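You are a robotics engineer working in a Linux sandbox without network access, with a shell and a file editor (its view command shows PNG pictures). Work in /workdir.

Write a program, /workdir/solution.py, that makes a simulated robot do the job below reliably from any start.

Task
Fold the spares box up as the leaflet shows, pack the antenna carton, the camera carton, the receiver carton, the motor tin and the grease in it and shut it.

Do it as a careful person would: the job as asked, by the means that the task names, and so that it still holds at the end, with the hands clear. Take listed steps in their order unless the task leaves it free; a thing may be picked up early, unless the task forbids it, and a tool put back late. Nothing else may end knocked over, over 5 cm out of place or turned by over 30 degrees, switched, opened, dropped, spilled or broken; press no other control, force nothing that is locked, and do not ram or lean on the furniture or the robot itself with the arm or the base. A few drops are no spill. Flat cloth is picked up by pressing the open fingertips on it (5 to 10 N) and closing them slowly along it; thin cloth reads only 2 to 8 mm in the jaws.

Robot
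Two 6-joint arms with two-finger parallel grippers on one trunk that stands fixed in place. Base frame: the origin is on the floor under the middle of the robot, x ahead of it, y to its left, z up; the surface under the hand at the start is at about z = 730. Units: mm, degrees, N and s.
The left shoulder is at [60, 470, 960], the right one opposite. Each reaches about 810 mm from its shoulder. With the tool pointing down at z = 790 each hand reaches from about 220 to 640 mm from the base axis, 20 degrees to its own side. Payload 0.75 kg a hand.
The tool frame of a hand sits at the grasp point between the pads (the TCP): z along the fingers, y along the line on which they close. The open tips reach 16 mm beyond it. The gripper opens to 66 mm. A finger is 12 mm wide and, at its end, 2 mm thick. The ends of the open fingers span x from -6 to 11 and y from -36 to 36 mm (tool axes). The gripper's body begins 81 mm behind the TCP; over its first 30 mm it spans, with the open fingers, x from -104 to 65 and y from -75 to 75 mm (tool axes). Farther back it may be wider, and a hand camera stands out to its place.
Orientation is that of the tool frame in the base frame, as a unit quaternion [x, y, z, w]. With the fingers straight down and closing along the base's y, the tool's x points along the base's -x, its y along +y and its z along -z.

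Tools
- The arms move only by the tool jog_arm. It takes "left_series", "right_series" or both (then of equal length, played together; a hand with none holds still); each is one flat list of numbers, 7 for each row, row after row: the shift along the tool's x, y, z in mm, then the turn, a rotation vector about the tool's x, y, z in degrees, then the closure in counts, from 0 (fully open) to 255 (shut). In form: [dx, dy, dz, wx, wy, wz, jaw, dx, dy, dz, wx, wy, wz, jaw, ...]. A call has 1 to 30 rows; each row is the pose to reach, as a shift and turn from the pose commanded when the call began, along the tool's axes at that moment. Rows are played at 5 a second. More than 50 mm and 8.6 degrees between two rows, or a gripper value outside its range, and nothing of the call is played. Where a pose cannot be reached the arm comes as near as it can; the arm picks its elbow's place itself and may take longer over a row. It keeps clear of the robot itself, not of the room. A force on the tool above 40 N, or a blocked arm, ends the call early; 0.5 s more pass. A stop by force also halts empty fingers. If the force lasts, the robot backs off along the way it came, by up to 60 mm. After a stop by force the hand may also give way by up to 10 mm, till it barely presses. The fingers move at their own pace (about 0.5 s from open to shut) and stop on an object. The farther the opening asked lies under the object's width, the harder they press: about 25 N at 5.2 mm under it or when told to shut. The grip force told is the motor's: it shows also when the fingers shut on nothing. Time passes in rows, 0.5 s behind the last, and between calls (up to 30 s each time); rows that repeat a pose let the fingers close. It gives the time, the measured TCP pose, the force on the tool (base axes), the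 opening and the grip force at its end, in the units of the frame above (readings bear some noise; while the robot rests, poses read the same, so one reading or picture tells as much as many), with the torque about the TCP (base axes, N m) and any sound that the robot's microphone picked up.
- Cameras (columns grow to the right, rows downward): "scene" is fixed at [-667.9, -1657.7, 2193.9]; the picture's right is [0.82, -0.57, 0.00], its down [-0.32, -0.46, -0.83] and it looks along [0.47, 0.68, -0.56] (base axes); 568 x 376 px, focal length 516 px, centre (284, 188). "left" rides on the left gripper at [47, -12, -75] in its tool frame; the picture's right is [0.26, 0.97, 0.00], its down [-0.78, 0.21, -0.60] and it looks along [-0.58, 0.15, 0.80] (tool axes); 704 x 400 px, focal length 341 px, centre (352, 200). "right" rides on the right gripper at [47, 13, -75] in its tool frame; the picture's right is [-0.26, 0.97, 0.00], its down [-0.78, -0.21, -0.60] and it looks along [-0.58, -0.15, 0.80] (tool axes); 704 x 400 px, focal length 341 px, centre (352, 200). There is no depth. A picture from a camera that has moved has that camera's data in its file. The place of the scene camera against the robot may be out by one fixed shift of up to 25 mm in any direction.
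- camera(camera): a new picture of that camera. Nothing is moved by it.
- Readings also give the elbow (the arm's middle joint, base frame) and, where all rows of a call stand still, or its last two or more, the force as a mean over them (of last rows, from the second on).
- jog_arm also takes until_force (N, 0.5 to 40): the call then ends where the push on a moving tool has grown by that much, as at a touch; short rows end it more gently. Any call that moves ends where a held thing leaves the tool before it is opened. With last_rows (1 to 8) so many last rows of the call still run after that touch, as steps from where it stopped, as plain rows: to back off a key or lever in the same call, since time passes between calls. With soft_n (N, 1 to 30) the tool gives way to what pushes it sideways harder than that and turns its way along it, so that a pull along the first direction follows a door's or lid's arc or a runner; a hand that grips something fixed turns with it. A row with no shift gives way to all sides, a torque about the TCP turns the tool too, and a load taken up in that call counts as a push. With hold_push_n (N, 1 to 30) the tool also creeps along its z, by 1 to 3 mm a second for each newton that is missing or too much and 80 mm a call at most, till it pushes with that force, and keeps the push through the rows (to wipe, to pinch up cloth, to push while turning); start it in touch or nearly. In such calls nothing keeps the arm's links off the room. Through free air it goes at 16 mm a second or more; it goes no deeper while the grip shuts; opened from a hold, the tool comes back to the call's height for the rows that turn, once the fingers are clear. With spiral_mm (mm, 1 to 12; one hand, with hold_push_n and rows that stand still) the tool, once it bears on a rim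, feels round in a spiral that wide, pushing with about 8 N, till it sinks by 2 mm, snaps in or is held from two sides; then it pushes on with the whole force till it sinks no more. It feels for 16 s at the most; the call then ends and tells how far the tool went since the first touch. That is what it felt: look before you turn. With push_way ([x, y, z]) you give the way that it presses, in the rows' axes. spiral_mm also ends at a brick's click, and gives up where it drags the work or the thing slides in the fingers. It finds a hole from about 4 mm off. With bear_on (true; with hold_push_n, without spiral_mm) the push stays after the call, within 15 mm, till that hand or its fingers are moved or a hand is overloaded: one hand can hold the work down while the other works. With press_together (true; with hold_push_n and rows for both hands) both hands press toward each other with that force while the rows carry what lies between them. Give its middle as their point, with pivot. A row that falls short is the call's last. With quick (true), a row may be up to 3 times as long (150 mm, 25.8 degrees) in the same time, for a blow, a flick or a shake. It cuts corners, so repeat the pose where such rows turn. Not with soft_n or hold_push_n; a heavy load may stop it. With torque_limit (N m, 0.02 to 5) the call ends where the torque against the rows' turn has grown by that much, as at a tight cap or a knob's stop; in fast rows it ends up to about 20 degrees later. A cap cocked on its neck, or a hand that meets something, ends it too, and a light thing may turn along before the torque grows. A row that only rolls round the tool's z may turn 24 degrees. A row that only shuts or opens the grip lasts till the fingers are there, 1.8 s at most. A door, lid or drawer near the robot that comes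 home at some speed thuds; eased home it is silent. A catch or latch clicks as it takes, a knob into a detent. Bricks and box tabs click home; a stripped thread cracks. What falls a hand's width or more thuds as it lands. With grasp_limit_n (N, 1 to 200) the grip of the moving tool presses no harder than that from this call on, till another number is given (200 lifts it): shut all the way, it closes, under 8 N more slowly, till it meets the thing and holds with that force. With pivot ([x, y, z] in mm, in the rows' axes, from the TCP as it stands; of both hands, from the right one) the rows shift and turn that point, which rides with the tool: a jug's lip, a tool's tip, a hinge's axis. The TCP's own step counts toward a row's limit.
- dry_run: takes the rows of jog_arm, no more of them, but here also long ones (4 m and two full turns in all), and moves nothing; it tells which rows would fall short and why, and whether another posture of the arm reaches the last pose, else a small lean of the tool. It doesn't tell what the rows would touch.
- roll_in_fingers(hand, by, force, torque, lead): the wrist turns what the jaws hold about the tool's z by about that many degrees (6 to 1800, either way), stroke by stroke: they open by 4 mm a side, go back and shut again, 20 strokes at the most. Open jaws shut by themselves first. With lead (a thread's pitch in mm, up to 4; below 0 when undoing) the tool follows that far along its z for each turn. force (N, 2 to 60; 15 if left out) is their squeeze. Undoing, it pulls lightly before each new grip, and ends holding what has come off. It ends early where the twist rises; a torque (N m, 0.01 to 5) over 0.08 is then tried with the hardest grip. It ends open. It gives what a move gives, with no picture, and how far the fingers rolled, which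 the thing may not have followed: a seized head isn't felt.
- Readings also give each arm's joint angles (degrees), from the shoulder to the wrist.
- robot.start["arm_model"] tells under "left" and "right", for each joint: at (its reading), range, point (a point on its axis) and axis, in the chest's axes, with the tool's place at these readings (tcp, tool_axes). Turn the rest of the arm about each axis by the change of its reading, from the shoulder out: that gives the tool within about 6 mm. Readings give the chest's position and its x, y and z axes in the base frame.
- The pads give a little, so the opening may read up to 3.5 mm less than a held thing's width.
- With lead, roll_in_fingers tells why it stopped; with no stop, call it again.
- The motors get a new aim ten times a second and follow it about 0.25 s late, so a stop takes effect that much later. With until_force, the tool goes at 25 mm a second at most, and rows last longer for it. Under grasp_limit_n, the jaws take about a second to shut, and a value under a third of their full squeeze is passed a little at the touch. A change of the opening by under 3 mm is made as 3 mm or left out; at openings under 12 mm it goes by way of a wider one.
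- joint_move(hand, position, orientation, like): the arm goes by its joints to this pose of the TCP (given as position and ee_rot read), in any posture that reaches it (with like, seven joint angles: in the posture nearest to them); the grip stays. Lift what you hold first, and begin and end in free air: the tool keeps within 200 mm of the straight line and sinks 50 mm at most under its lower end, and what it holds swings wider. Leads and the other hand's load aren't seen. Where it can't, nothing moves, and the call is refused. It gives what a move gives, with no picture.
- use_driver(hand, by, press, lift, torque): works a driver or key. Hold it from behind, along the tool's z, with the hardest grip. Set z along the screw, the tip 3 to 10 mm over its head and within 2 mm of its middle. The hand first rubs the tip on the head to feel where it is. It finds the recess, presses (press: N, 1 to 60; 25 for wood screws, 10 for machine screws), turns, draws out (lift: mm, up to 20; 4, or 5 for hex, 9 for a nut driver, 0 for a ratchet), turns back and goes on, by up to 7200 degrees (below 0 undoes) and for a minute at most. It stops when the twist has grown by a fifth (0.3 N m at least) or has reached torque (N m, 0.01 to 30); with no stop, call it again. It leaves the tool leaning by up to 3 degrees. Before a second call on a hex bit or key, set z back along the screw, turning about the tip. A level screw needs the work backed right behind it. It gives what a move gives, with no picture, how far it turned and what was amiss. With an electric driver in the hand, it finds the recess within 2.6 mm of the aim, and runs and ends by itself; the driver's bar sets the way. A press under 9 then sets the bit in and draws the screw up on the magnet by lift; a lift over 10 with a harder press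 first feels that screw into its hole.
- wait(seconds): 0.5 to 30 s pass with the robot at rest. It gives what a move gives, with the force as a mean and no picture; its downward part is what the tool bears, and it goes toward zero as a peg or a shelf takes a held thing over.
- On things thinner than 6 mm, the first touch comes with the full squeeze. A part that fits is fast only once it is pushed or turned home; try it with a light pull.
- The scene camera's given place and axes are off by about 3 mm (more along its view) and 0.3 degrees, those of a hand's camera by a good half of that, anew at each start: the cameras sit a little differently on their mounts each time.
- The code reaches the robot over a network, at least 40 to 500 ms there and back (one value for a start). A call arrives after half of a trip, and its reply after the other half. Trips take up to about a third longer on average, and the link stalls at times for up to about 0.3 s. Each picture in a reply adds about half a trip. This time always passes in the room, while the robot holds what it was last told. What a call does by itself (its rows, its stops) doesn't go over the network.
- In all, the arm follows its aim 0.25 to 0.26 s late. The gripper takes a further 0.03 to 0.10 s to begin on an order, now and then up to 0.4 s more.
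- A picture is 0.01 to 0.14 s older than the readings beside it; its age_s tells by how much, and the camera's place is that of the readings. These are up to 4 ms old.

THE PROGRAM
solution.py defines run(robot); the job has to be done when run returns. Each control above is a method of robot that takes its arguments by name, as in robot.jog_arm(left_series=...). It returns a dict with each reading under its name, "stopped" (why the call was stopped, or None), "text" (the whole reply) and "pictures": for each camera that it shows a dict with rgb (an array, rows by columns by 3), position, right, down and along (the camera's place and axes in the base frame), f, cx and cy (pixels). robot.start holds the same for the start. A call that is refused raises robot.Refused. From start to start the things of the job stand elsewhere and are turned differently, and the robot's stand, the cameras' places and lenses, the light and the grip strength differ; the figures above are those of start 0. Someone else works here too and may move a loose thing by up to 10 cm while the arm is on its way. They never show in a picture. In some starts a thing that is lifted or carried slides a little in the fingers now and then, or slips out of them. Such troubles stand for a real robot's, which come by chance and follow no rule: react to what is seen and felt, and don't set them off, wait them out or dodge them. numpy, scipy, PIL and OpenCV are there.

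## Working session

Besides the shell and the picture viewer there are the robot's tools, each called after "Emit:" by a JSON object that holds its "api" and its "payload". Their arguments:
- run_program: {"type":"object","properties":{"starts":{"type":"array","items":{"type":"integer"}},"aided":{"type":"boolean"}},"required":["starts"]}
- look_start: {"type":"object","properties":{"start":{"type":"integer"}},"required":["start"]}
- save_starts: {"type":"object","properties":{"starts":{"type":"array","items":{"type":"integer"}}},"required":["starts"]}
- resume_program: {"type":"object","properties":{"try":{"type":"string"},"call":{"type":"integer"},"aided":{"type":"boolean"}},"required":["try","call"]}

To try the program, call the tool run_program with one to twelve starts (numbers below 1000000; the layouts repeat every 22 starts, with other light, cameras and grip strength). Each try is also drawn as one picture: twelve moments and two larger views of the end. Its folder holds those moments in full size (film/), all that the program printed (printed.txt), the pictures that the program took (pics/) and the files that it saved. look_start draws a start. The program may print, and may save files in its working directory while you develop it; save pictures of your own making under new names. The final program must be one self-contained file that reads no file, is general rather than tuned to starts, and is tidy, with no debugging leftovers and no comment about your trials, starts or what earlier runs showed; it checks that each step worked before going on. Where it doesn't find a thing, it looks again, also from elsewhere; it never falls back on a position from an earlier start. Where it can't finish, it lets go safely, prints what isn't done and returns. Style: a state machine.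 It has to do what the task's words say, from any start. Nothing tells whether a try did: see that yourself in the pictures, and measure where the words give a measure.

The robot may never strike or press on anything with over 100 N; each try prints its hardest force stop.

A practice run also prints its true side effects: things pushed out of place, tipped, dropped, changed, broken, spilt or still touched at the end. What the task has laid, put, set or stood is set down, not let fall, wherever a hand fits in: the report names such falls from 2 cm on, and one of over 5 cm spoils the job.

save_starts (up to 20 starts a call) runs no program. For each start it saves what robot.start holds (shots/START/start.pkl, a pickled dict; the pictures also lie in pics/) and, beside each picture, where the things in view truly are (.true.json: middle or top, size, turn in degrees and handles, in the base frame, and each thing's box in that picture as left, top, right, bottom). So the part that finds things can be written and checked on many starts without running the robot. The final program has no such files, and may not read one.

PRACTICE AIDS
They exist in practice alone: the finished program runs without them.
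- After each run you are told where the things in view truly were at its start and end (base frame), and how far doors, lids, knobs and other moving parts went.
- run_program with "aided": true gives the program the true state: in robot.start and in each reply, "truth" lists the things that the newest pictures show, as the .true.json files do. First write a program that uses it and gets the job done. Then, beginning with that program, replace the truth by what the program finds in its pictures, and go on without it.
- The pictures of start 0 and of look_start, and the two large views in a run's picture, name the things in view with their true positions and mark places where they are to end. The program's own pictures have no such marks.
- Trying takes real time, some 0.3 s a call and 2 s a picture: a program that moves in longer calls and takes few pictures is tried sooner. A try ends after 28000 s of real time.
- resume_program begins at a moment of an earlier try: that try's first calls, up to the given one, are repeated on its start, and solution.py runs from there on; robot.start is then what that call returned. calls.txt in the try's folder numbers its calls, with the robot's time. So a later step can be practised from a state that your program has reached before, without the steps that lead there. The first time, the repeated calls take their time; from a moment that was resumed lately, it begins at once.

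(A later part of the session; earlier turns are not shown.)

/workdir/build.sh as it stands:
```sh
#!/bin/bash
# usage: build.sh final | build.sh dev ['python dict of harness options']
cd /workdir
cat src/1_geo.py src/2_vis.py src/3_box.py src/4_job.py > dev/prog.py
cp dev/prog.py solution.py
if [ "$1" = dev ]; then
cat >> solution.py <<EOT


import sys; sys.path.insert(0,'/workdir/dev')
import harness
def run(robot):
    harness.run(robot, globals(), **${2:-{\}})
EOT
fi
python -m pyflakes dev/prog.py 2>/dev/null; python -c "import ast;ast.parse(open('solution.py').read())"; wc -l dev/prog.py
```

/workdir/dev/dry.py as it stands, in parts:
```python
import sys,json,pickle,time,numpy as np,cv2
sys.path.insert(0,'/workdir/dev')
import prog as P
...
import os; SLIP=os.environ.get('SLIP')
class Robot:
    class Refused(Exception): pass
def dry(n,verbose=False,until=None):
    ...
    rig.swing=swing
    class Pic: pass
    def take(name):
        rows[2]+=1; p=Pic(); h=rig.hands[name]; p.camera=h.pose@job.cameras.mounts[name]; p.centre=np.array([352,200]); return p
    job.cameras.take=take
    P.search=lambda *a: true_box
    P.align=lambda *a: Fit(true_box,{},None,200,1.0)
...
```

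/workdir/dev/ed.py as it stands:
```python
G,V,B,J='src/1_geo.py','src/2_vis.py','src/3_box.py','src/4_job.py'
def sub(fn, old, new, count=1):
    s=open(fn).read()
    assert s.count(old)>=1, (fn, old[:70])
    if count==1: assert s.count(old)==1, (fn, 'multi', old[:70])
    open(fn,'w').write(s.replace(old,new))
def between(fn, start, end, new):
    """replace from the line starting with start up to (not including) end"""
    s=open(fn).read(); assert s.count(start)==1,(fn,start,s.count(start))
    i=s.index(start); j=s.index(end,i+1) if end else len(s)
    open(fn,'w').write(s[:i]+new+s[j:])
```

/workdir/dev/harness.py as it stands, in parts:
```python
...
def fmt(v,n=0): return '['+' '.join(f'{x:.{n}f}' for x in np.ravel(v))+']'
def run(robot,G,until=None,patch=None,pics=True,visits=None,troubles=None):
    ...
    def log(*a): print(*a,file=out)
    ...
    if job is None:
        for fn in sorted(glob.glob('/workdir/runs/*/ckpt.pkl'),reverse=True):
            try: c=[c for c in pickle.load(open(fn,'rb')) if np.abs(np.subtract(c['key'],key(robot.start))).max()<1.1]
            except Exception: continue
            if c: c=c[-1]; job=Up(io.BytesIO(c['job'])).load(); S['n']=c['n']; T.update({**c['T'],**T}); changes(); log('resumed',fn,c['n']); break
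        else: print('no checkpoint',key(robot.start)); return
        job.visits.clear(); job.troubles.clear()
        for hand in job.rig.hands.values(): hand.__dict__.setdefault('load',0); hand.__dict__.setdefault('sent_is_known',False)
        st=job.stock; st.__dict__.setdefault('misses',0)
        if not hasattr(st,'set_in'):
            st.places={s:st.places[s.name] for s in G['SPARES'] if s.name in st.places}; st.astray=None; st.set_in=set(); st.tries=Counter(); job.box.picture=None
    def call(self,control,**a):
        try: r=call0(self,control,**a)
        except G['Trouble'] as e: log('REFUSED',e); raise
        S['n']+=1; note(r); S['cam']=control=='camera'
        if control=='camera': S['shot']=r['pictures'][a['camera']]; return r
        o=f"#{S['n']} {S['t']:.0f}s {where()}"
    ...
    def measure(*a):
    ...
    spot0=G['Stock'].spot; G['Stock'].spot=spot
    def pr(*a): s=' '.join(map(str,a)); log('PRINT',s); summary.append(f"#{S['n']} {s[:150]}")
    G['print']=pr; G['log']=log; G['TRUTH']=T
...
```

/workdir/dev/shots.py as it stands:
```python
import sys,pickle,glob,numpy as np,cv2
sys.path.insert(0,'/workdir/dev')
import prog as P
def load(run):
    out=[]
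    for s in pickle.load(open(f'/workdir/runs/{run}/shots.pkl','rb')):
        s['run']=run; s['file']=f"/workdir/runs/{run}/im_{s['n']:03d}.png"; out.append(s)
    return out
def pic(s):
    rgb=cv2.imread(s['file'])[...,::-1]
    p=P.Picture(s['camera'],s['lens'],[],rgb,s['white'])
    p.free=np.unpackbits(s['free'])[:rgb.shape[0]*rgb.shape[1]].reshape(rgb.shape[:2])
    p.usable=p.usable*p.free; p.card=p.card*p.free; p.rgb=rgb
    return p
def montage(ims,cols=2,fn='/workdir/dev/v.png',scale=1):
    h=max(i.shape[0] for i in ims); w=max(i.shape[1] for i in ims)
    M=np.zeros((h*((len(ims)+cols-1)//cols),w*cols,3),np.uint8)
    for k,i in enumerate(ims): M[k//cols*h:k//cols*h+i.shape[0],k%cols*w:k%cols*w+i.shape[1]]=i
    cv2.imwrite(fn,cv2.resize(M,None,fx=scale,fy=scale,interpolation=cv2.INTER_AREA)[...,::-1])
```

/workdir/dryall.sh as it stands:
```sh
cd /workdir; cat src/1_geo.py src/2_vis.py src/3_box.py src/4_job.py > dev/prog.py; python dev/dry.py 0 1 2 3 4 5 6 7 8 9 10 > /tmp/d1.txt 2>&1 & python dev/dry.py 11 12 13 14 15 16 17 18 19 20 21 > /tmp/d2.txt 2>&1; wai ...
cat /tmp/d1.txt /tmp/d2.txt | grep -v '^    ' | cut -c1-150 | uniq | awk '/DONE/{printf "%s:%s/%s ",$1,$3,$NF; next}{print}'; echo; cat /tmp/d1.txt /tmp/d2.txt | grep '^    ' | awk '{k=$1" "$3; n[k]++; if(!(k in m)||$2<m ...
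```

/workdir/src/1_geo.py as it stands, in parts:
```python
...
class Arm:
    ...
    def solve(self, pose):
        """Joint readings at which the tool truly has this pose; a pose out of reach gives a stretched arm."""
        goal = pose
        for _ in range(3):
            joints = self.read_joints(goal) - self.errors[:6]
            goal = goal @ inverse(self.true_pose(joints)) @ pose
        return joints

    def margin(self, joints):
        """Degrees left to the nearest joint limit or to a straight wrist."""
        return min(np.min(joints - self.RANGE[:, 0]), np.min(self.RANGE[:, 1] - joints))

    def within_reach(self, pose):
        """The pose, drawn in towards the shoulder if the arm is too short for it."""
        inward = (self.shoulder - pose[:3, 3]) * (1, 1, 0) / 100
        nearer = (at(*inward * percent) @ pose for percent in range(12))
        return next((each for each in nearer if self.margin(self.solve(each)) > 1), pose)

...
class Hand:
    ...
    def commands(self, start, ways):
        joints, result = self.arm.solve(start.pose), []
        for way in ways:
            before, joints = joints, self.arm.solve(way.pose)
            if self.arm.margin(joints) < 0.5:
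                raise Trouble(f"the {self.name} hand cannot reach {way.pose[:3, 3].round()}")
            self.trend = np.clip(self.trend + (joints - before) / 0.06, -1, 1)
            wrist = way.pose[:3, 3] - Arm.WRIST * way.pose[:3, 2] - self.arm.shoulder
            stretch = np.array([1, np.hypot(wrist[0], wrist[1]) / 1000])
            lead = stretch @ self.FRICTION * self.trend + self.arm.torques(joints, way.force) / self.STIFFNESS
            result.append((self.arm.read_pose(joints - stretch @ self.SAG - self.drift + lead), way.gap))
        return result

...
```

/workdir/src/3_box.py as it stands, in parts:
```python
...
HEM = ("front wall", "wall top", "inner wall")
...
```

```bash
cd /workdir; cat > /tmp/e3.py <<'E'
import sys; sys.path.insert(0,'/workdir/dev')
from ed import *
sub(G,'''        joints, result = self.arm.solve(start.pose), []
        for way in ways:
            before, joints = joints, self.arm.solve(way.pose)
            if self.arm.margin(joints) < 0.5:
''','''        joints, result = self.arm.solve(start.pose), []
        least = min(0.5, self.arm.margin(joints) - 1)
        for way in ways:
            before, joints = joints, self.arm.solve(way.pose)
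            if self.arm.margin(joints) < least:
''')
sub('dev/dry.py','''    class Pic: pass
''','''    class Pic:
        def plan(s,img,c,half,cell,z):
            y=c[1]+np.arange(-half,half+1)*cell; return np.tile((y<EDGE.get(n,-325)+10).astype(int),(2*half+1,1))
    P.clutter=lambda p: None
''')
sub('dev/dry.py','''class Robot:''','''EDGE={20:-225,0:-275,3:-275,16:-275,18:-275,21:-275,7:-175}
class Robot:''')
sub('dev/harness.py','''        st=job.stock;''','''        job.folder.__dict__.setdefault('hem_place',None)
        st=job.stock;''')
sub('dev/harness.py','''    def pr(*a):''','''    def fhp(self):
        p=fhp0(self); log('  hem place',fmt(p[:2,3])); return p
    fhp0=G['Folder'].find_hem_place; G['Folder'].find_hem_place=fhp
    def pr(*a):''')
E
python /tmp/e3.py; cat > dev/regress.py <<'E'
import sys,glob,numpy as np
sys.path.insert(0,'/workdir/dev')
import shots as S, prog as P
for run in sys.argv[1:]:
    o=''
    for sh in S.load(run):
        if 'inspect' in sh['where'] and sh['guesses'] and sh['n']>250:
            m=P.measure(S.pic(sh),sh['pose'],sh['guesses'],sh['moved']); o+=f" {m.trust*100:.0f}"
    print(run,o)
E
./dryall.sh; python dev/regress.py 065_start1 065_start5 065_start8 065_start14 065_start15
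```

```text
0:4/1276 1:5/1293 2:5/1299 3:3/1244 4:5/1297 5:3/1247 6:5/1292 7:4/1288 8:6/1320 9:4/1267 10:4/1261 11:5/1294 12:5/1296 13:6/1326 14:5/1296 15:5/1300 16:4/1268 17:5/1298 18:5/1295 19:4/1268 20:4/1295 21:5/1302 
hh ears/ear 11 x22
hh ears/flatten_back_ear 12 x22
hh hem/lock_hem/insist/insist 9 x22
hh wings/wing/pry/go 16 x1
hh wings/wing/sweep/press 14 x22
margin calibrate/calibrate/look 3 x1
margin clear/park/move 4 x5
margin clear/park/move/lower 4 x3
margin clear/park/move/take 4 x6
margin pack/pack/move/take 6 x2
table shut/shut/go/go 7 x22
065_start1  99 99 99 99 99 99 99 99 99 99 99 99 100 99 100 100 100 100 99 100 100 99 100 100 100 99 100 100 99 100 99 100 99 100 99 99 99 99 100 100
065_start5  99 99 99 99 99 99 99 99 99 99 99 100 100 99 100 100 100 100 99 99 99 99 99 100 99 99 99 100 99 99 99 99 99 99 99 100
065_start8  99 99 99 99 99 99 98 98 99 99 99 99 99 99 100 100 99 100 100 99 100 100 99 99 99 99 99 99 99 99 99 99 99 99 99 99 99 99 99 100
065_start14  99 99 99 99 99 99 99 99 99 99 99 99 99 99 100 100 100 99 100 100 99 99 0 0
065_start15  99 99 99 99 99 99 99 99 99 99 100 99 99 99 100 100 100 100 100 99 99 99 99 99 99 99 99 100 99 99 99 99 99 99 99 100
```

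```bash
cd /workdir; ./build.sh dev "dict(visits=14,troubles=4)"; rm -rf src_066; cp -r src src_067
```

```text
1807 dev/prog.py
```

Emit:
{"api": "run_program", "payload": {"starts": [20,14,17,18,21,0,2,3,13,19], "aided": true}}

```text
start 20: the program ran to its end; ended at 1347 s after 595 calls; force stops 0; side effects: none; picture: runs/067_start20/film.png
truly, at the start (base frame, mm): spares box middle [334.0, 172.0, 731.0], turned -101.0 degrees; antenna carton middle [447.0, -136.0, 740.0], turned -61.0 degrees; spares box inside top [336.0, 171.0, 733.0], turned -101.0 degrees; camera carton middle [430.0, 358.0, 740.0], turned 39.0 degrees; receiver carton middle [442.0, 437.0, 739.0], turned -97.0 degrees; motor tin middle [422.0, -36.0, 741.0], turned -137.0 degrees; grease middle [564.0, 24.0, 740.0], turned -149.0 degrees; spares box left side middle [355.0, 279.0, 731.0], turned to 0.0 degrees (shut 90.0, open 0.0); spares box left front ear middle [269.0, 295.0, 731.0], turned to -0.0 degrees (shut 90.0, open 0.0); spares box left back ear middle [437.0, 263.0, 731.0], turned to 0.0 degrees (shut 90.0, open 0.0); spares box right side middle [314.0, 65.0, 731.0], turned to 0.0 degrees (shut 90.0, open 0.0); spares box front wall middle [251.0, 188.0, 731.0], turned to -0.0 degrees (shut 90.0, open 0.0); spares box right front ear middle [229.0, 81.0, 731.0], turned to -0.0 degrees (shut 90.0, open 0.0); spares box wall top middle [226.0, 192.0, 731.0], turned to -0.0 degrees (shut 90.0, open 0.0); spares box right back ear middle [396.0, 49.0, 731.0], turned to 0.0 degrees (shut 90.0, open 0.0); spares box inner wall middle [201.0, 197.0, 731.0], turned to 0.0 degrees (shut 90.0, open 0.0)
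truly, at the end (base frame, mm): spares box middle [330.0, -35.0, 731.0], turned 0.0 degrees; spares box inside top [330.0, -33.0, 733.0], turned 0.0 degrees; race tray middle [268.0, -280.0, 742.0], turned -90.0 degrees; spares box wall top middle [330.0, -93.0, 777.0], turned to 85.9 degrees (shut 90.0, open 0.0); spares box front wall middle [330.0, -96.0, 754.0], turned to 89.4 degrees (shut 90.0, open 0.0); spares box inner wall middle [330.0, -89.0, 755.0], turned to 93.2 degrees (shut 90.0, open 0.0); spares box left front ear middle [272.0, -93.0, 754.0], turned to 89.6 degrees (shut 90.0, open 0.0); spares box lid flap middle [330.0, -85.0, 752.0], turned to 84.0 degrees (shut 90.0, open 0.0); spares box lid middle [330.0, -28.0, 773.0], turned to 95.6 degrees (shut 90.0, open 0.0); spares box back wall middle [330.0, 28.0, 754.0], turned to 87.4 degrees (shut 90.0, open 0.0); spares box left side middle [243.0, -34.0, 754.0], turned to 90.0 degrees (shut 90.0, open 0.0); spares box left back ear middle [269.0, 24.0, 754.0], turned to 89.4 degrees (shut 90.0, open 0.0); spares box right side middle [416.0, -35.0, 754.0], turned to 89.9 degrees (shut 90.0, open 0.0); spares box left lid wing middle [250.0, -29.0, 757.0], turned to 99.0 degrees (shut 90.0, open 0.0); spares box right lid wing middle [409.0, -30.0, 757.0], turned to 98.9 degrees (shut 90.0, open 0.0); box leaflet middle [703.0, 152.0, 863.0], turned -90.0 degrees
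truly, parts that move: spares box left side turns from 90 (shut) to 0 (open) degrees: 0 at the start, -0.1 to 161.6 on the way, 90 at the end; spares box left front ear turns from 90 (shut) to 0 (open) degrees: -0 at the start, -78.9 to 152 on the way, 89.6 at the end; spares box left back ear turns from 90 (shut) to 0 (open) degrees: 0 at the start, -78.9 to 172 on the way, 89.4 at the end; spares box right side turns from 90 (shut) to 0 (open) degrees: 0 at the start, 0 to 161.5 on the way, 89.9 at the end; spares box front wall turns from 90 (shut) to 0 (open) degrees: -0 at the start, -0 to 90.6 on the way, 89.4 at the end; spares box right front ear turns from 90 (shut) to 0 (open) degrees: -0 at the start, -78.9 to 150.8 on the way, 89.6 at the end; spares box wall top turns from 90 (shut) to 0 (open) degrees: -0 at the start, -0 to 97.8 on the way, 85.9 at the end; spares box right back ear turns from 90 (shut) to 0 (open) degrees: 0 at the start, -78.9 to 172.1 on the way, 89.5 at the end
#594 The box is folded, packed and shut.
DONE t=1346 CAL1 CLE4 SID3 EAR7 HEM5 FLA6 WIN3 PAC6 SHU3

start 14: the program ran to its end; ended at 1315 s after 632 calls; force stops 0; side effects: none; picture: runs/067_start14/film.png
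truly, at the start (base frame, mm): spares box middle [269.0, 57.0, 731.0], turned -116.0 degrees; antenna carton middle [449.0, -204.0, 740.0], turned -82.0 degrees; spares box inside top [271.0, 56.0, 733.0], turned -116.0 degrees; camera carton middle [434.0, 212.0, 740.0], turned 83.0 degrees; receiver carton middle [527.0, 282.0, 739.0], turned -81.0 degrees; motor tin middle [250.0, -190.0, 741.0], turned -3.0 degrees; grease middle [546.0, -160.0, 740.0], turned -121.0 degrees; spares box right lid wing middle [374.0, -105.0, 731.0], turned to 0.0 degrees (shut 90.0, open 0.0); spares box right back ear middle [296.0, -78.0, 731.0], turned to 0.0 degrees (shut 90.0, open 0.0); spares box lid middle [416.0, -15.0, 731.0], turned to -0.0 degrees (shut 90.0, open 0.0); spares box lid flap middle [482.0, -48.0, 731.0], turned to 0.0 degrees (shut 90.0, open 0.0); spares box left back ear middle [392.0, 117.0, 731.0], turned to 0.0 degrees (shut 90.0, open 0.0); spares box left side middle [317.0, 155.0, 731.0], turned to 0.0 degrees (shut 90.0, open 0.0); spares box back wall middle [345.0, 19.0, 731.0], turned to -0.0 degrees (shut 90.0, open 0.0); spares box left lid wing middle [462.0, 72.0, 731.0], turned to 0.0 degrees (shut 90.0, open 0.0); spares box right side middle [221.0, -41.0, 731.0], turned to 0.0 degrees (shut 90.0, open 0.0)
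truly, at the end (base frame, mm): spares box middle [327.0, -29.0, 731.0], turned 0.0 degrees; spares box inside top [327.0, -27.0, 733.0], turned 0.0 degrees; race tray middle [268.0, -380.0, 742.0], turned -90.0 degrees; spares box wall top middle [326.0, -88.0, 777.0], turned to 85.8 degrees (shut 90.0, open 0.0); spares box front wall middle [326.0, -91.0, 754.0], turned to 89.4 degrees (shut 90.0, open 0.0); spares box inner wall middle [326.0, -84.0, 755.0], turned to 93.3 degrees (shut 90.0, open 0.0); spares box left front ear middle [268.0, -87.0, 754.0], turned to 89.6 degrees (shut 90.0, open 0.0); spares box lid flap middle [326.0, -79.0, 753.0], turned to 84.3 degrees (shut 90.0, open 0.0); spares box lid middle [327.0, -22.0, 774.0], turned to 95.3 degrees (shut 90.0, open 0.0); spares box back wall middle [327.0, 33.0, 754.0], turned to 87.4 degrees (shut 90.0, open 0.0); spares box left back ear middle [266.0, 29.0, 754.0], turned to 89.5 degrees (shut 90.0, open 0.0); spares box left side middle [240.0, -29.0, 754.0], turned to 89.8 degrees (shut 90.0, open 0.0); spares box right side middle [413.0, -30.0, 754.0], turned to 89.8 degrees (shut 90.0, open 0.0); spares box left lid wing middle [247.0, -24.0, 757.0], turned to 98.7 degrees (shut 90.0, open 0.0); spares box right lid wing middle [406.0, -24.0, 757.0], turned to 98.2 degrees (shut 90.0, open 0.0); box leaflet middle [731.0, 144.0, 863.0], turned -91.0 degrees
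truly, parts that move: spares box right lid wing turns from 90 (shut) to 0 (open) degrees: 0 at the start, 0 to 172 on the way, 98.2 at the end; spares box right back ear turns from 90 (shut) to 0 (open) degrees: 0 at the start, -78.9 to 172.1 on the way, 89.8 at the end; spares box lid turns from 90 (shut) to 0 (open) degrees: -0 at the start, -0.2 to 95.6 on the way, 95.3 at the end; spares box lid flap turns from 90 (shut) to 0 (open) degrees: 0 at the start, 0 to 128.4 on the way, 84.3 at the end; spares box left back ear turns from 90 (shut) to 0 (open) degrees: 0 at the start, -78.9 to 172.1 on the way, 89.5 at the end; spares box left side turns from 90 (shut) to 0 (open) degrees: 0 at the start, 0 to 161.7 on the way, 89.8 at the end; spares box back wall turns from 90 (shut) to 0 (open) degrees: -0 at the start, -0.2 to 90.6 on the way, 87.4 at the end; spares box left lid wing turns from 90 (shut) to 0 (open) degrees: 0 at the start, 0 to 172 on the way, 98.7 at the end
#460 Trouble while trying to pack the spares: the antenna carton came down on something
#536 Trouble while trying to pack the spares: stopped in row 1 (right hand): the held thing left the tool; the commanded pose is now the measured one
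#631 The box is folded, packed and shut.
DONE t=1315 CAL1 CLE5 SID3 EAR7 HEM5 FLA2 WIN4 PAC11 SHU3

start 17: the program ran to its end; ended at 1377 s after 657 calls; force stops 0; side effects: none; picture: runs/067_start17/film.png
truly, at the start (base frame, mm): spares box middle [323.0, 7.0, 731.0], turned -64.0 degrees; antenna carton middle [512.0, -113.0, 740.0], turned -71.0 degrees; spares box inside top [325.0, 8.0, 733.0], turned -64.0 degrees; camera carton middle [566.0, 207.0, 740.0], turned 159.0 degrees; receiver carton middle [354.0, 393.0, 739.0], turned -93.0 degrees; motor tin middle [466.0, -237.0, 741.0], turned -106.0 degrees; grease middle [598.0, -232.0, 740.0], turned 60.0 degrees; spares box right side middle [371.0, -91.0, 731.0], turned to 0.0 degrees (shut 90.0, open 0.0); spares box left back ear middle [352.0, 141.0, 731.0], turned to 0.0 degrees (shut 90.0, open 0.0); spares box left lid wing middle [430.0, 168.0, 731.0], turned to 0.0 degrees (shut 90.0, open 0.0); spares box right front ear middle [292.0, -129.0, 731.0], turned to -0.0 degrees (shut 90.0, open 0.0); spares box right back ear middle [446.0, -55.0, 731.0], turned to 0.0 degrees (shut 90.0, open 0.0); spares box left side middle [276.0, 105.0, 731.0], turned to 0.0 degrees (shut 90.0, open 0.0); spares box back wall middle [399.0, 44.0, 731.0], turned to -0.0 degrees (shut 90.0, open 0.0); spares box lid middle [471.0, 78.0, 731.0], turned to -0.0 degrees (shut 90.0, open 0.0); spares box front wall middle [247.0, -29.0, 731.0], turned to -0.0 degrees (shut 90.0, open 0.0)
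truly, at the end (base frame, mm): spares box middle [329.0, -30.0, 731.0], turned -1.0 degrees; spares box inside top [329.0, -29.0, 733.0], turned -1.0 degrees; race tray middle [318.0, -380.0, 742.0], turned -90.0 degrees; spares box wall top middle [328.0, -89.0, 776.0], turned to 93.6 degrees (shut 90.0, open 0.0); spares box front wall middle [328.0, -92.0, 754.0], turned to 89.4 degrees (shut 90.0, open 0.0); spares box inner wall middle [328.0, -85.0, 754.0], turned to 85.5 degrees (shut 90.0, open 0.0); spares box left front ear middle [270.0, -88.0, 754.0], turned to 89.6 degrees (shut 90.0, open 0.0); spares box lid flap middle [328.0, -80.0, 753.0], turned to 84.3 degrees (shut 90.0, open 0.0); spares box back wall middle [330.0, 32.0, 754.0], turned to 87.4 degrees (shut 90.0, open 0.0); spares box lid middle [329.0, -23.0, 774.0], turned to 95.3 degrees (shut 90.0, open 0.0); spares box left back ear middle [269.0, 29.0, 754.0], turned to 89.4 degrees (shut 90.0, open 0.0); spares box right side middle [416.0, -31.0, 754.0], turned to 89.8 degrees (shut 90.0, open 0.0); spares box right lid wing middle [409.0, -26.0, 757.0], turned to 98.8 degrees (shut 90.0, open 0.0); spares box left side middle [242.0, -29.0, 754.0], turned to 89.8 degrees (shut 90.0, open 0.0); spares box left lid wing middle [250.0, -24.0, 757.0], turned to 99.5 degrees (shut 90.0, open 0.0)
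truly, parts that move: spares box right side turns from 90 (shut) to 0 (open) degrees: 0 at the start, 0 to 161.7 on the way, 89.8 at the end; spares box left back ear turns from 90 (shut) to 0 (open) degrees: 0 at the start, -78.9 to 172 on the way, 89.4 at the end; spares box left lid wing turns from 90 (shut) to 0 (open) degrees: 0 at the start, 0 to 172 on the way, 99.5 at the end; spares box right front ear turns from 90 (shut) to 0 (open) degrees: -0 at the start, -78.9 to 150 on the way, 89.6 at the end; spares box right back ear turns from 90 (shut) to 0 (open) degrees: 0 at the start, -78.9 to 172 on the way, 91.2 at the end; spares box left side turns from 90 (shut) to 0 (open) degrees: 0 at the start, -0.1 to 161.6 on the way, 89.8 at the end; spares box back wall turns from 90 (shut) to 0 (open) degrees: -0 at the start, -0.4 to 90.7 on the way, 87.4 at the end; spares box lid turns from 90 (shut) to 0 (open) degrees: -0 at the start, -0.2 to 95.3 on the way, 95.3 at the end
#542 Trouble while trying to pack the spares: the motor tin is not well in the fingers
#592 Trouble while trying to pack the spares: the fingers did not get down beside the motor tin
#656 The box is folded, packed and shut.
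DONE t=1377 CAL1 CLE5 SID3 EAR7 HEM4 FLA5 WIN5 PAC11 SHU3

start 18: the program ran to its end; ended at 1283 s after 598 calls; force stops 0; side effects: none; picture: runs/067_start18/film.png
truly, at the start (base frame, mm): spares box middle [316.0, 154.0, 731.0], turned -86.0 degrees; antenna carton middle [452.0, -204.0, 740.0], turned -176.0 degrees; spares box inside top [317.0, 154.0, 733.0], turned -86.0 degrees; camera carton middle [270.0, 346.0, 740.0], turned -121.0 degrees; receiver carton middle [507.0, 327.0, 739.0], turned -60.0 degrees; motor tin middle [564.0, -41.0, 741.0], turned 93.0 degrees; grease middle [385.0, -56.0, 740.0], turned -153.0 degrees; spares box left lid wing middle [475.0, 263.0, 731.0], turned to 0.0 degrees (shut 90.0, open 0.0); spares box left back ear middle [392.0, 268.0, 731.0], turned to 0.0 degrees (shut 90.0, open 0.0); spares box lid middle [479.0, 165.0, 731.0], turned to -0.0 degrees (shut 90.0, open 0.0); spares box back wall middle [400.0, 160.0, 731.0], turned to -0.0 degrees (shut 90.0, open 0.0); spares box lid flap middle [553.0, 170.0, 731.0], turned to 0.0 degrees (shut 90.0, open 0.0); spares box left side middle [309.0, 263.0, 731.0], turned to 0.0 degrees (shut 90.0, open 0.0); spares box right side middle [323.0, 45.0, 731.0], turned to 0.0 degrees (shut 90.0, open 0.0); spares box right back ear middle [406.0, 51.0, 731.0], turned to 0.0 degrees (shut 90.0, open 0.0); spares box right front ear middle [236.0, 40.0, 731.0], turned to -0.0 degrees (shut 90.0, open 0.0)
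truly, at the end (base frame, mm): spares box middle [330.0, -33.0, 731.0], turned -1.0 degrees; spares box inside top [330.0, -31.0, 733.0], turned -1.0 degrees; race tray middle [268.0, -330.0, 742.0], turned -90.0 degrees; spares box wall top middle [329.0, -92.0, 776.0], turned to 93.1 degrees (shut 90.0, open 0.0); spares box front wall middle [329.0, -95.0, 754.0], turned to 89.4 degrees (shut 90.0, open 0.0); spares box inner wall middle [329.0, -88.0, 754.0], turned to 86.0 degrees (shut 90.0, open 0.0); spares box lid flap middle [329.0, -83.0, 757.0], turned to 86.3 degrees (shut 90.0, open 0.0); spares box left front ear middle [271.0, -90.0, 754.0], turned to 89.6 degrees (shut 90.0, open 0.0); spares box lid middle [330.0, -26.0, 776.0], turned to 93.3 degrees (shut 90.0, open 0.0); spares box back wall middle [331.0, 30.0, 754.0], turned to 87.3 degrees (shut 90.0, open 0.0); spares box right lid wing middle [410.0, -30.0, 759.0], turned to 97.6 degrees (shut 90.0, open 0.0); spares box right side middle [417.0, -35.0, 754.0], turned to 89.8 degrees (shut 90.0, open 0.0); spares box left back ear middle [270.0, 26.0, 754.0], turned to 89.7 degrees (shut 90.0, open 0.0); spares box left lid wing middle [251.0, -27.0, 760.0], turned to 98.8 degrees (shut 90.0, open 0.0); spares box left side middle [244.0, -32.0, 754.0], turned to 89.8 degrees (shut 90.0, open 0.0); box leaflet middle [714.0, 90.0, 863.0], turned -88.0 degrees
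truly, parts that move: spares box left lid wing turns from 90 (shut) to 0 (open) degrees: 0 at the start, 0 to 172 on the way, 98.8 at the end; spares box left back ear turns from 90 (shut) to 0 (open) degrees: 0 at the start, -78.8 to 172 on the way, 89.7 at the end; spares box lid turns from 90 (shut) to 0 (open) degrees: -0 at the start, -0.4 to 93.3 on the way, 93.3 at the end; spares box back wall turns from 90 (shut) to 0 (open) degrees: -0 at the start, -0.2 to 90.6 on the way, 87.3 at the end; spares box lid flap turns from 90 (shut) to 0 (open) degrees: 0 at the start, 0 to 129.1 on the way, 86.3 at the end; spares box left side turns from 90 (shut) to 0 (open) degrees: 0 at the start, -0.1 to 161.4 on the way, 89.8 at the end; spares box right side turns from 90 (shut) to 0 (open) degrees: 0 at the start, 0 to 161.7 on the way, 89.8 at the end; spares box right back ear turns from 90 (shut) to 0 (open) degrees: 0 at the start, -78.9 to 172 on the way, 90.3 at the end
#508 Trouble while trying to pack the spares: the receiver carton is not well in the fingers
#597 The box is folded, packed and shut.
DONE t=1282 CAL1 CLE5 SID3 EAR7 HEM5 FLA4 WIN3 PAC8 SHU3

start 21: the program ran to its end; ended at 1432 s after 629 calls; force stops 0; side effects: none; picture: runs/067_start21/film.png
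truly, at the start (base frame, mm): spares box middle [351.0, 19.0, 731.0], turned -54.0 degrees; antenna carton middle [472.0, -127.0, 740.0], turned 12.0 degrees; spares box inside top [352.0, 20.0, 733.0], turned -54.0 degrees; camera carton middle [559.0, 357.0, 740.0], turned -95.0 degrees; receiver carton middle [359.0, 266.0, 739.0], turned 121.0 degrees; motor tin middle [423.0, -209.0, 741.0], turned -160.0 degrees; grease middle [557.0, -120.0, 740.0], turned -85.0 degrees; spares box right front ear middle [344.0, -120.0, 731.0], turned to -0.0 degrees (shut 90.0, open 0.0); spares box right side middle [415.0, -70.0, 731.0], turned to 0.0 degrees (shut 90.0, open 0.0); spares box left back ear middle [356.0, 156.0, 731.0], turned to 0.0 degrees (shut 90.0, open 0.0); spares box left side middle [288.0, 108.0, 731.0], turned to 0.0 degrees (shut 90.0, open 0.0); spares box front wall middle [282.0, -30.0, 731.0], turned to -0.0 degrees (shut 90.0, open 0.0); spares box right back ear middle [482.0, -21.0, 731.0], turned to 0.0 degrees (shut 90.0, open 0.0); spares box wall top middle [261.0, -45.0, 731.0], turned to -0.0 degrees (shut 90.0, open 0.0); spares box inner wall middle [241.0, -60.0, 731.0], turned to 0.0 degrees (shut 90.0, open 0.0); spares box back wall middle [420.0, 68.0, 731.0], turned to -0.0 degrees (shut 90.0, open 0.0)
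truly, at the end (base frame, mm): spares box middle [324.0, -38.0, 731.0], turned 1.0 degrees; spares box inside top [324.0, -36.0, 733.0], turned 1.0 degrees; race tray middle [268.0, -330.0, 742.0], turned -90.0 degrees; spares box wall top middle [325.0, -96.0, 776.0], turned to 93.9 degrees (shut 90.0, open 0.0); spares box front wall middle [325.0, -100.0, 754.0], turned to 89.4 degrees (shut 90.0, open 0.0); spares box inner wall middle [325.0, -92.0, 754.0], turned to 85.2 degrees (shut 90.0, open 0.0); spares box left front ear middle [267.0, -97.0, 754.0], turned to 89.6 degrees (shut 90.0, open 0.0); spares box lid flap middle [325.0, -88.0, 754.0], turned to 84.6 degrees (shut 90.0, open 0.0); spares box lid middle [324.0, -31.0, 774.0], turned to 95.0 degrees (shut 90.0, open 0.0); spares box back wall middle [323.0, 25.0, 754.0], turned to 87.4 degrees (shut 90.0, open 0.0); spares box left side middle [237.0, -39.0, 754.0], turned to 89.9 degrees (shut 90.0, open 0.0); spares box left lid wing middle [244.0, -34.0, 758.0], turned to 99.1 degrees (shut 90.0, open 0.0); spares box right lid wing middle [403.0, -31.0, 758.0], turned to 100.2 degrees (shut 90.0, open 0.0); spares box right side middle [410.0, -36.0, 754.0], turned to 89.8 degrees (shut 90.0, open 0.0); spares box left back ear middle [262.0, 20.0, 754.0], turned to 89.4 degrees (shut 90.0, open 0.0); box leaflet middle [720.0, 119.0, 863.0], turned -87.0 degrees
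truly, parts that move: spares box right front ear turns from 90 (shut) to 0 (open) degrees: -0 at the start, -78.9 to 154 on the way, 89.6 at the end; spares box right side turns from 90 (shut) to 0 (open) degrees: 0 at the start, -0.1 to 161.4 on the way, 89.8 at the end; spares box left back ear turns from 90 (shut) to 0 (open) degrees: 0 at the start, -78.9 to 172 on the way, 89.4 at the end; spares box left side turns from 90 (shut) to 0 (open) degrees: 0 at the start, -0.1 to 161.4 on the way, 89.9 at the end; spares box front wall turns from 90 (shut) to 0 (open) degrees: -0 at the start, -0 to 90.6 on the way, 89.4 at the end; spares box right back ear turns from 90 (shut) to 0 (open) degrees: 0 at the start, -78.9 to 172 on the way, 89.4 at the end; spares box wall top turns from 90 (shut) to 0 (open) degrees: -0 at the start, -1.6 to 97.5 on the way, 93.9 at the end; spares box inner wall turns from 90 (shut) to 0 (open) degrees: 0 at the start, -1.4 to 106.1 on the way, 85.2 at the end
#64 Trouble while trying to make room for folding: the fingers did not get down beside the antenna carton
#628 The box is folded, packed and shut.
DONE t=1432 CAL1 CLE6 SID3 EAR7 HEM5 FLA4 WIN3 PAC6 SHU3

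start 0: the program ran to its end; ended at 1242 s after 597 calls; force stops 0; side effects: none; picture: runs/067_start0/film.png
truly, at the start (base frame, mm): spares box middle [375.0, 87.0, 731.0], turned -68.0 degrees; antenna carton middle [629.0, -168.0, 740.0], turned -55.0 degrees; spares box inside top [377.0, 87.0, 733.0], turned -68.0 degrees; camera carton middle [567.0, 302.0, 740.0], turned 47.0 degrees; receiver carton middle [573.0, 422.0, 739.0], turned 50.0 degrees; motor tin middle [317.0, -136.0, 741.0], turned 135.0 degrees; grease middle [564.0, -16.0, 740.0], turned 156.0 degrees; spares box left back ear middle [413.0, 219.0, 731.0], turned to 0.0 degrees (shut 90.0, open 0.0); spares box left side middle [335.0, 188.0, 731.0], turned to 0.0 degrees (shut 90.0, open 0.0); spares box left lid wing middle [494.0, 239.0, 731.0], turned to 0.0 degrees (shut 90.0, open 0.0); spares box left front ear middle [255.0, 156.0, 731.0], turned to -0.0 degrees (shut 90.0, open 0.0); spares box back wall middle [454.0, 118.0, 731.0], turned to -0.0 degrees (shut 90.0, open 0.0); spares box lid middle [527.0, 147.0, 731.0], turned to -0.0 degrees (shut 90.0, open 0.0); spares box front wall middle [297.0, 56.0, 731.0], turned to -0.0 degrees (shut 90.0, open 0.0); spares box lid flap middle [597.0, 174.0, 731.0], turned to 0.0 degrees (shut 90.0, open 0.0); spares box wall top middle [273.0, 46.0, 731.0], turned to -0.0 degrees (shut 90.0, open 0.0)
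truly, at the end (base frame, mm): spares box middle [324.0, -35.0, 731.0], turned 1.0 degrees; spares box inside top [324.0, -34.0, 733.0], turned 1.0 degrees; race tray middle [368.0, -330.0, 742.0], turned -90.0 degrees; spares box wall top middle [325.0, -94.0, 777.0], turned to 79.8 degrees (shut 90.0, open 0.0); spares box front wall middle [325.0, -97.0, 754.0], turned to 89.4 degrees (shut 90.0, open 0.0); spares box inner wall middle [325.0, -90.0, 756.0], turned to 99.1 degrees (shut 90.0, open 0.0); spares box left front ear middle [267.0, -94.0, 754.0], turned to 89.6 degrees (shut 90.0, open 0.0); spares box lid flap middle [325.0, -85.0, 753.0], turned to 84.3 degrees (shut 90.0, open 0.0); spares box lid middle [324.0, -28.0, 774.0], turned to 95.3 degrees (shut 90.0, open 0.0); spares box back wall middle [323.0, 27.0, 754.0], turned to 87.4 degrees (shut 90.0, open 0.0); spares box left side middle [238.0, -36.0, 754.0], turned to 89.9 degrees (shut 90.0, open 0.0); spares box left lid wing middle [244.0, -31.0, 757.0], turned to 97.4 degrees (shut 90.0, open 0.0); spares box left back ear middle [262.0, 22.0, 754.0], turned to 89.4 degrees (shut 90.0, open 0.0); spares box right side middle [411.0, -34.0, 754.0], turned to 89.8 degrees (shut 90.0, open 0.0); spares box right lid wing middle [404.0, -29.0, 757.0], turned to 98.3 degrees (shut 90.0, open 0.0)
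truly, parts that move: spares box left back ear turns from 90 (shut) to 0 (open) degrees: 0 at the start, -78.9 to 172 on the way, 89.4 at the end; spares box left side turns from 90 (shut) to 0 (open) degrees: 0 at the start, 0 to 161.7 on the way, 89.9 at the end; spares box left lid wing turns from 90 (shut) to 0 (open) degrees: 0 at the start, 0 to 172 on the way, 97.4 at the end; spares box left front ear turns from 90 (shut) to 0 (open) degrees: -0 at the start, -78.9 to 151.7 on the way, 89.6 at the end; spares box back wall turns from 90 (shut) to 0 (open) degrees: -0 at the start, -0 to 90.6 on the way, 87.4 at the end; spares box lid turns from 90 (shut) to 0 (open) degrees: -0 at the start, -1.7 to 95.9 on the way, 95.3 at the end; spares box front wall turns from 90 (shut) to 0 (open) degrees: -0 at the start, -0 to 90.6 on the way, 89.4 at the end; spares box lid flap turns from 90 (shut) to 0 (open) degrees: 0 at the start, 0 to 127.6 on the way, 84.3 at the end
#596 The box is folded, packed and shut.
DONE t=1242 CAL1 CLE4 SID4 EAR7 HEM6 FLA4 WIN4 PAC6 SHU3

start 2: the program ran to its end; ended at 1274 s after 614 calls; force stops 0; side effects: none; picture: runs/067_start2/film.png
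truly, at the start (base frame, mm): spares box middle [308.0, 96.0, 731.0], turned -74.0 degrees; antenna carton middle [294.0, -204.0, 740.0], turned 119.0 degrees; spares box inside top [309.0, 96.0, 733.0], turned -74.0 degrees; camera carton middle [503.0, 334.0, 740.0], turned -23.0 degrees; receiver carton middle [572.0, 224.0, 739.0], turned -26.0 degrees; motor tin middle [467.0, -123.0, 741.0], turned -31.0 degrees; grease middle [375.0, -107.0, 740.0], turned 128.0 degrees; spares box left back ear middle [358.0, 224.0, 731.0], turned to 0.0 degrees (shut 90.0, open 0.0); spares box left side middle [278.0, 201.0, 731.0], turned to 0.0 degrees (shut 90.0, open 0.0); spares box left lid wing middle [440.0, 236.0, 731.0], turned to 0.0 degrees (shut 90.0, open 0.0); spares box back wall middle [389.0, 119.0, 731.0], turned to -0.0 degrees (shut 90.0, open 0.0); spares box right side middle [337.0, -9.0, 731.0], turned to 0.0 degrees (shut 90.0, open 0.0); spares box right back ear middle [418.0, 14.0, 731.0], turned to 0.0 degrees (shut 90.0, open 0.0); spares box lid middle [465.0, 141.0, 731.0], turned to -0.0 degrees (shut 90.0, open 0.0); spares box right front ear middle [254.0, -33.0, 731.0], turned to -0.0 degrees (shut 90.0, open 0.0); spares box left front ear middle [194.0, 177.0, 731.0], turned to -0.0 degrees (shut 90.0, open 0.0)
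truly, at the end (base frame, mm): spares box middle [323.0, -34.0, 731.0], turned 2.0 degrees; spares box inside top [323.0, -33.0, 733.0], turned 2.0 degrees; race tray middle [268.0, -380.0, 742.0], turned -90.0 degrees; spares box wall top middle [324.0, -93.0, 777.0], turned to 82.0 degrees (shut 90.0, open 0.0); spares box front wall middle [324.0, -96.0, 754.0], turned to 89.4 degrees (shut 90.0, open 0.0); spares box inner wall middle [324.0, -89.0, 755.0], turned to 97.0 degrees (shut 90.0, open 0.0); spares box left front ear middle [266.0, -94.0, 754.0], turned to 89.6 degrees (shut 90.0, open 0.0); spares box lid flap middle [324.0, -85.0, 753.0], turned to 84.5 degrees (shut 90.0, open 0.0); spares box lid middle [323.0, -27.0, 774.0], turned to 95.1 degrees (shut 90.0, open 0.0); spares box back wall middle [321.0, 28.0, 754.0], turned to 87.4 degrees (shut 90.0, open 0.0); spares box left side middle [236.0, -37.0, 754.0], turned to 90.0 degrees (shut 90.0, open 0.0); spares box left lid wing middle [243.0, -32.0, 758.0], turned to 97.7 degrees (shut 90.0, open 0.0); spares box left back ear middle [260.0, 22.0, 754.0], turned to 89.4 degrees (shut 90.0, open 0.0); spares box right side middle [409.0, -32.0, 754.0], turned to 89.8 degrees (shut 90.0, open 0.0); spares box right lid wing middle [402.0, -27.0, 758.0], turned to 98.1 degrees (shut 90.0, open 0.0)
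truly, parts that move: spares box left back ear turns from 90 (shut) to 0 (open) degrees: 0 at the start, -78.9 to 172 on the way, 89.4 at the end; spares box left side turns from 90 (shut) to 0 (open) degrees: 0 at the start, 0 to 161.6 on the way, 90 at the end; spares box left lid wing turns from 90 (shut) to 0 (open) degrees: 0 at the start, 0 to 172 on the way, 97.7 at the end; spares box back wall turns from 90 (shut) to 0 (open) degrees: -0 at the start, -0.2 to 90.8 on the way, 87.4 at the end; spares box right side turns from 90 (shut) to 0 (open) degrees: 0 at the start, -0.1 to 161.8 on the way, 89.8 at the end; spares box right back ear turns from 90 (shut) to 0 (open) degrees: 0 at the start, -78.9 to 172.1 on the way, 91.4 at the end; spares box lid turns from 90 (shut) to 0 (open) degrees: -0 at the start, -0.2 to 95.1 on the way, 95.1 at the end; spares box right front ear turns from 90 (shut) to 0 (open) degrees: -0 at the start, -78.9 to 151 on the way, 89.6 at the end
#511 Trouble while trying to pack the spares: the receiver carton came down on something
#613 The box is folded, packed and shut.
DONE t=1274 CAL1 CLE5 SID3 EAR7 HEM5 FLA2 WIN5 PAC8 SHU3

start 3: the program ran to its end; ended at 1271 s after 602 calls; force stops 0; side effects: none; picture: runs/067_start3/film.png
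truly, at the start (base frame, mm): spares box middle [361.0, 155.0, 731.0], turned -76.0 degrees; antenna carton middle [514.0, -11.0, 740.0], turned 19.0 degrees; spares box inside top [362.0, 155.0, 733.0], turned -76.0 degrees; camera carton middle [337.0, 360.0, 740.0], turned -125.0 degrees; receiver carton middle [411.0, 456.0, 739.0], turned -151.0 degrees; motor tin middle [381.0, -151.0, 741.0], turned -135.0 degrees; grease middle [493.0, -242.0, 740.0], turned 21.0 degrees; spares box left back ear middle [415.0, 281.0, 731.0], turned to 0.0 degrees (shut 90.0, open 0.0); spares box left lid wing middle [497.0, 291.0, 731.0], turned to 0.0 degrees (shut 90.0, open 0.0); spares box left side middle [334.0, 261.0, 731.0], turned to 0.0 degrees (shut 90.0, open 0.0); spares box right front ear middle [303.0, 28.0, 731.0], turned to -0.0 degrees (shut 90.0, open 0.0); spares box right side middle [388.0, 49.0, 731.0], turned to 0.0 degrees (shut 90.0, open 0.0); spares box back wall middle [442.0, 176.0, 731.0], turned to -0.0 degrees (shut 90.0, open 0.0); spares box left front ear middle [250.0, 239.0, 731.0], turned to -0.0 degrees (shut 90.0, open 0.0); spares box lid middle [519.0, 195.0, 731.0], turned to -0.0 degrees (shut 90.0, open 0.0); spares box inner wall middle [229.0, 122.0, 731.0], turned to 0.0 degrees (shut 90.0, open 0.0)
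truly, at the end (base frame, mm): spares box middle [327.0, -36.0, 731.0], turned 1.0 degrees; spares box inside top [327.0, -34.0, 733.0], turned 1.0 degrees; race tray middle [318.0, -330.0, 742.0], turned -90.0 degrees; spares box wall top middle [328.0, -94.0, 777.0], turned to 79.9 degrees (shut 90.0, open 0.0); spares box front wall middle [328.0, -97.0, 754.0], turned to 89.4 degrees (shut 90.0, open 0.0); spares box inner wall middle [328.0, -90.0, 756.0], turned to 99.0 degrees (shut 90.0, open 0.0); spares box left front ear middle [270.0, -95.0, 754.0], turned to 89.6 degrees (shut 90.0, open 0.0); spares box lid flap middle [328.0, -86.0, 752.0], turned to 83.9 degrees (shut 90.0, open 0.0); spares box lid middle [327.0, -29.0, 773.0], turned to 95.8 degrees (shut 90.0, open 0.0); spares box back wall middle [325.0, 27.0, 754.0], turned to 87.5 degrees (shut 90.0, open 0.0); spares box left side middle [240.0, -38.0, 754.0], turned to 89.8 degrees (shut 90.0, open 0.0); spares box left lid wing middle [247.0, -32.0, 757.0], turned to 98.9 degrees (shut 90.0, open 0.0); spares box right side middle [413.0, -33.0, 754.0], turned to 89.8 degrees (shut 90.0, open 0.0); spares box right lid wing middle [406.0, -28.0, 757.0], turned to 99.0 degrees (shut 90.0, open 0.0); spares box left back ear middle [264.0, 21.0, 754.0], turned to 89.4 degrees (shut 90.0, open 0.0); box leaflet middle [738.0, 150.0, 863.0], turned -86.0 degrees
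truly, parts that move: spares box left back ear turns from 90 (shut) to 0 (open) degrees: 0 at the start, -78.9 to 172 on the way, 89.4 at the end; spares box left lid wing turns from 90 (shut) to 0 (open) degrees: 0 at the start, 0 to 172 on the way, 98.9 at the end; spares box left side turns from 90 (shut) to 0 (open) degrees: 0 at the start, -0.1 to 161.6 on the way, 89.8 at the end; spares box right front ear turns from 90 (shut) to 0 (open) degrees: -0 at the start, -78.7 to 152.5 on the way, 89.6 at the end; spares box right side turns from 90 (shut) to 0 (open) degrees: 0 at the start, 0 to 161.1 on the way, 89.8 at the end; spares box back wall turns from 90 (shut) to 0 (open) degrees: -0 at the start, -0.2 to 90.6 on the way, 87.5 at the end; spares box left front ear turns from 90 (shut) to 0 (open) degrees: -0 at the start, -78.9 to 148.7 on the way, 89.6 at the end; spares box lid turns from 90 (shut) to 0 (open) degrees: -0 at the start, -0.2 to 95.8 on the way, 95.8 at the end
#601 The box is folded, packed and shut.
DONE t=1271 CAL1 CLE3 SID5 EAR7 HEM5 FLA2 WIN5 PAC7 SHU3

start 13: the program ran to its end; ended at 1385 s after 627 calls; force stops 1, the hardest at 40 N; side effects: none; picture: runs/067_start13/film.png
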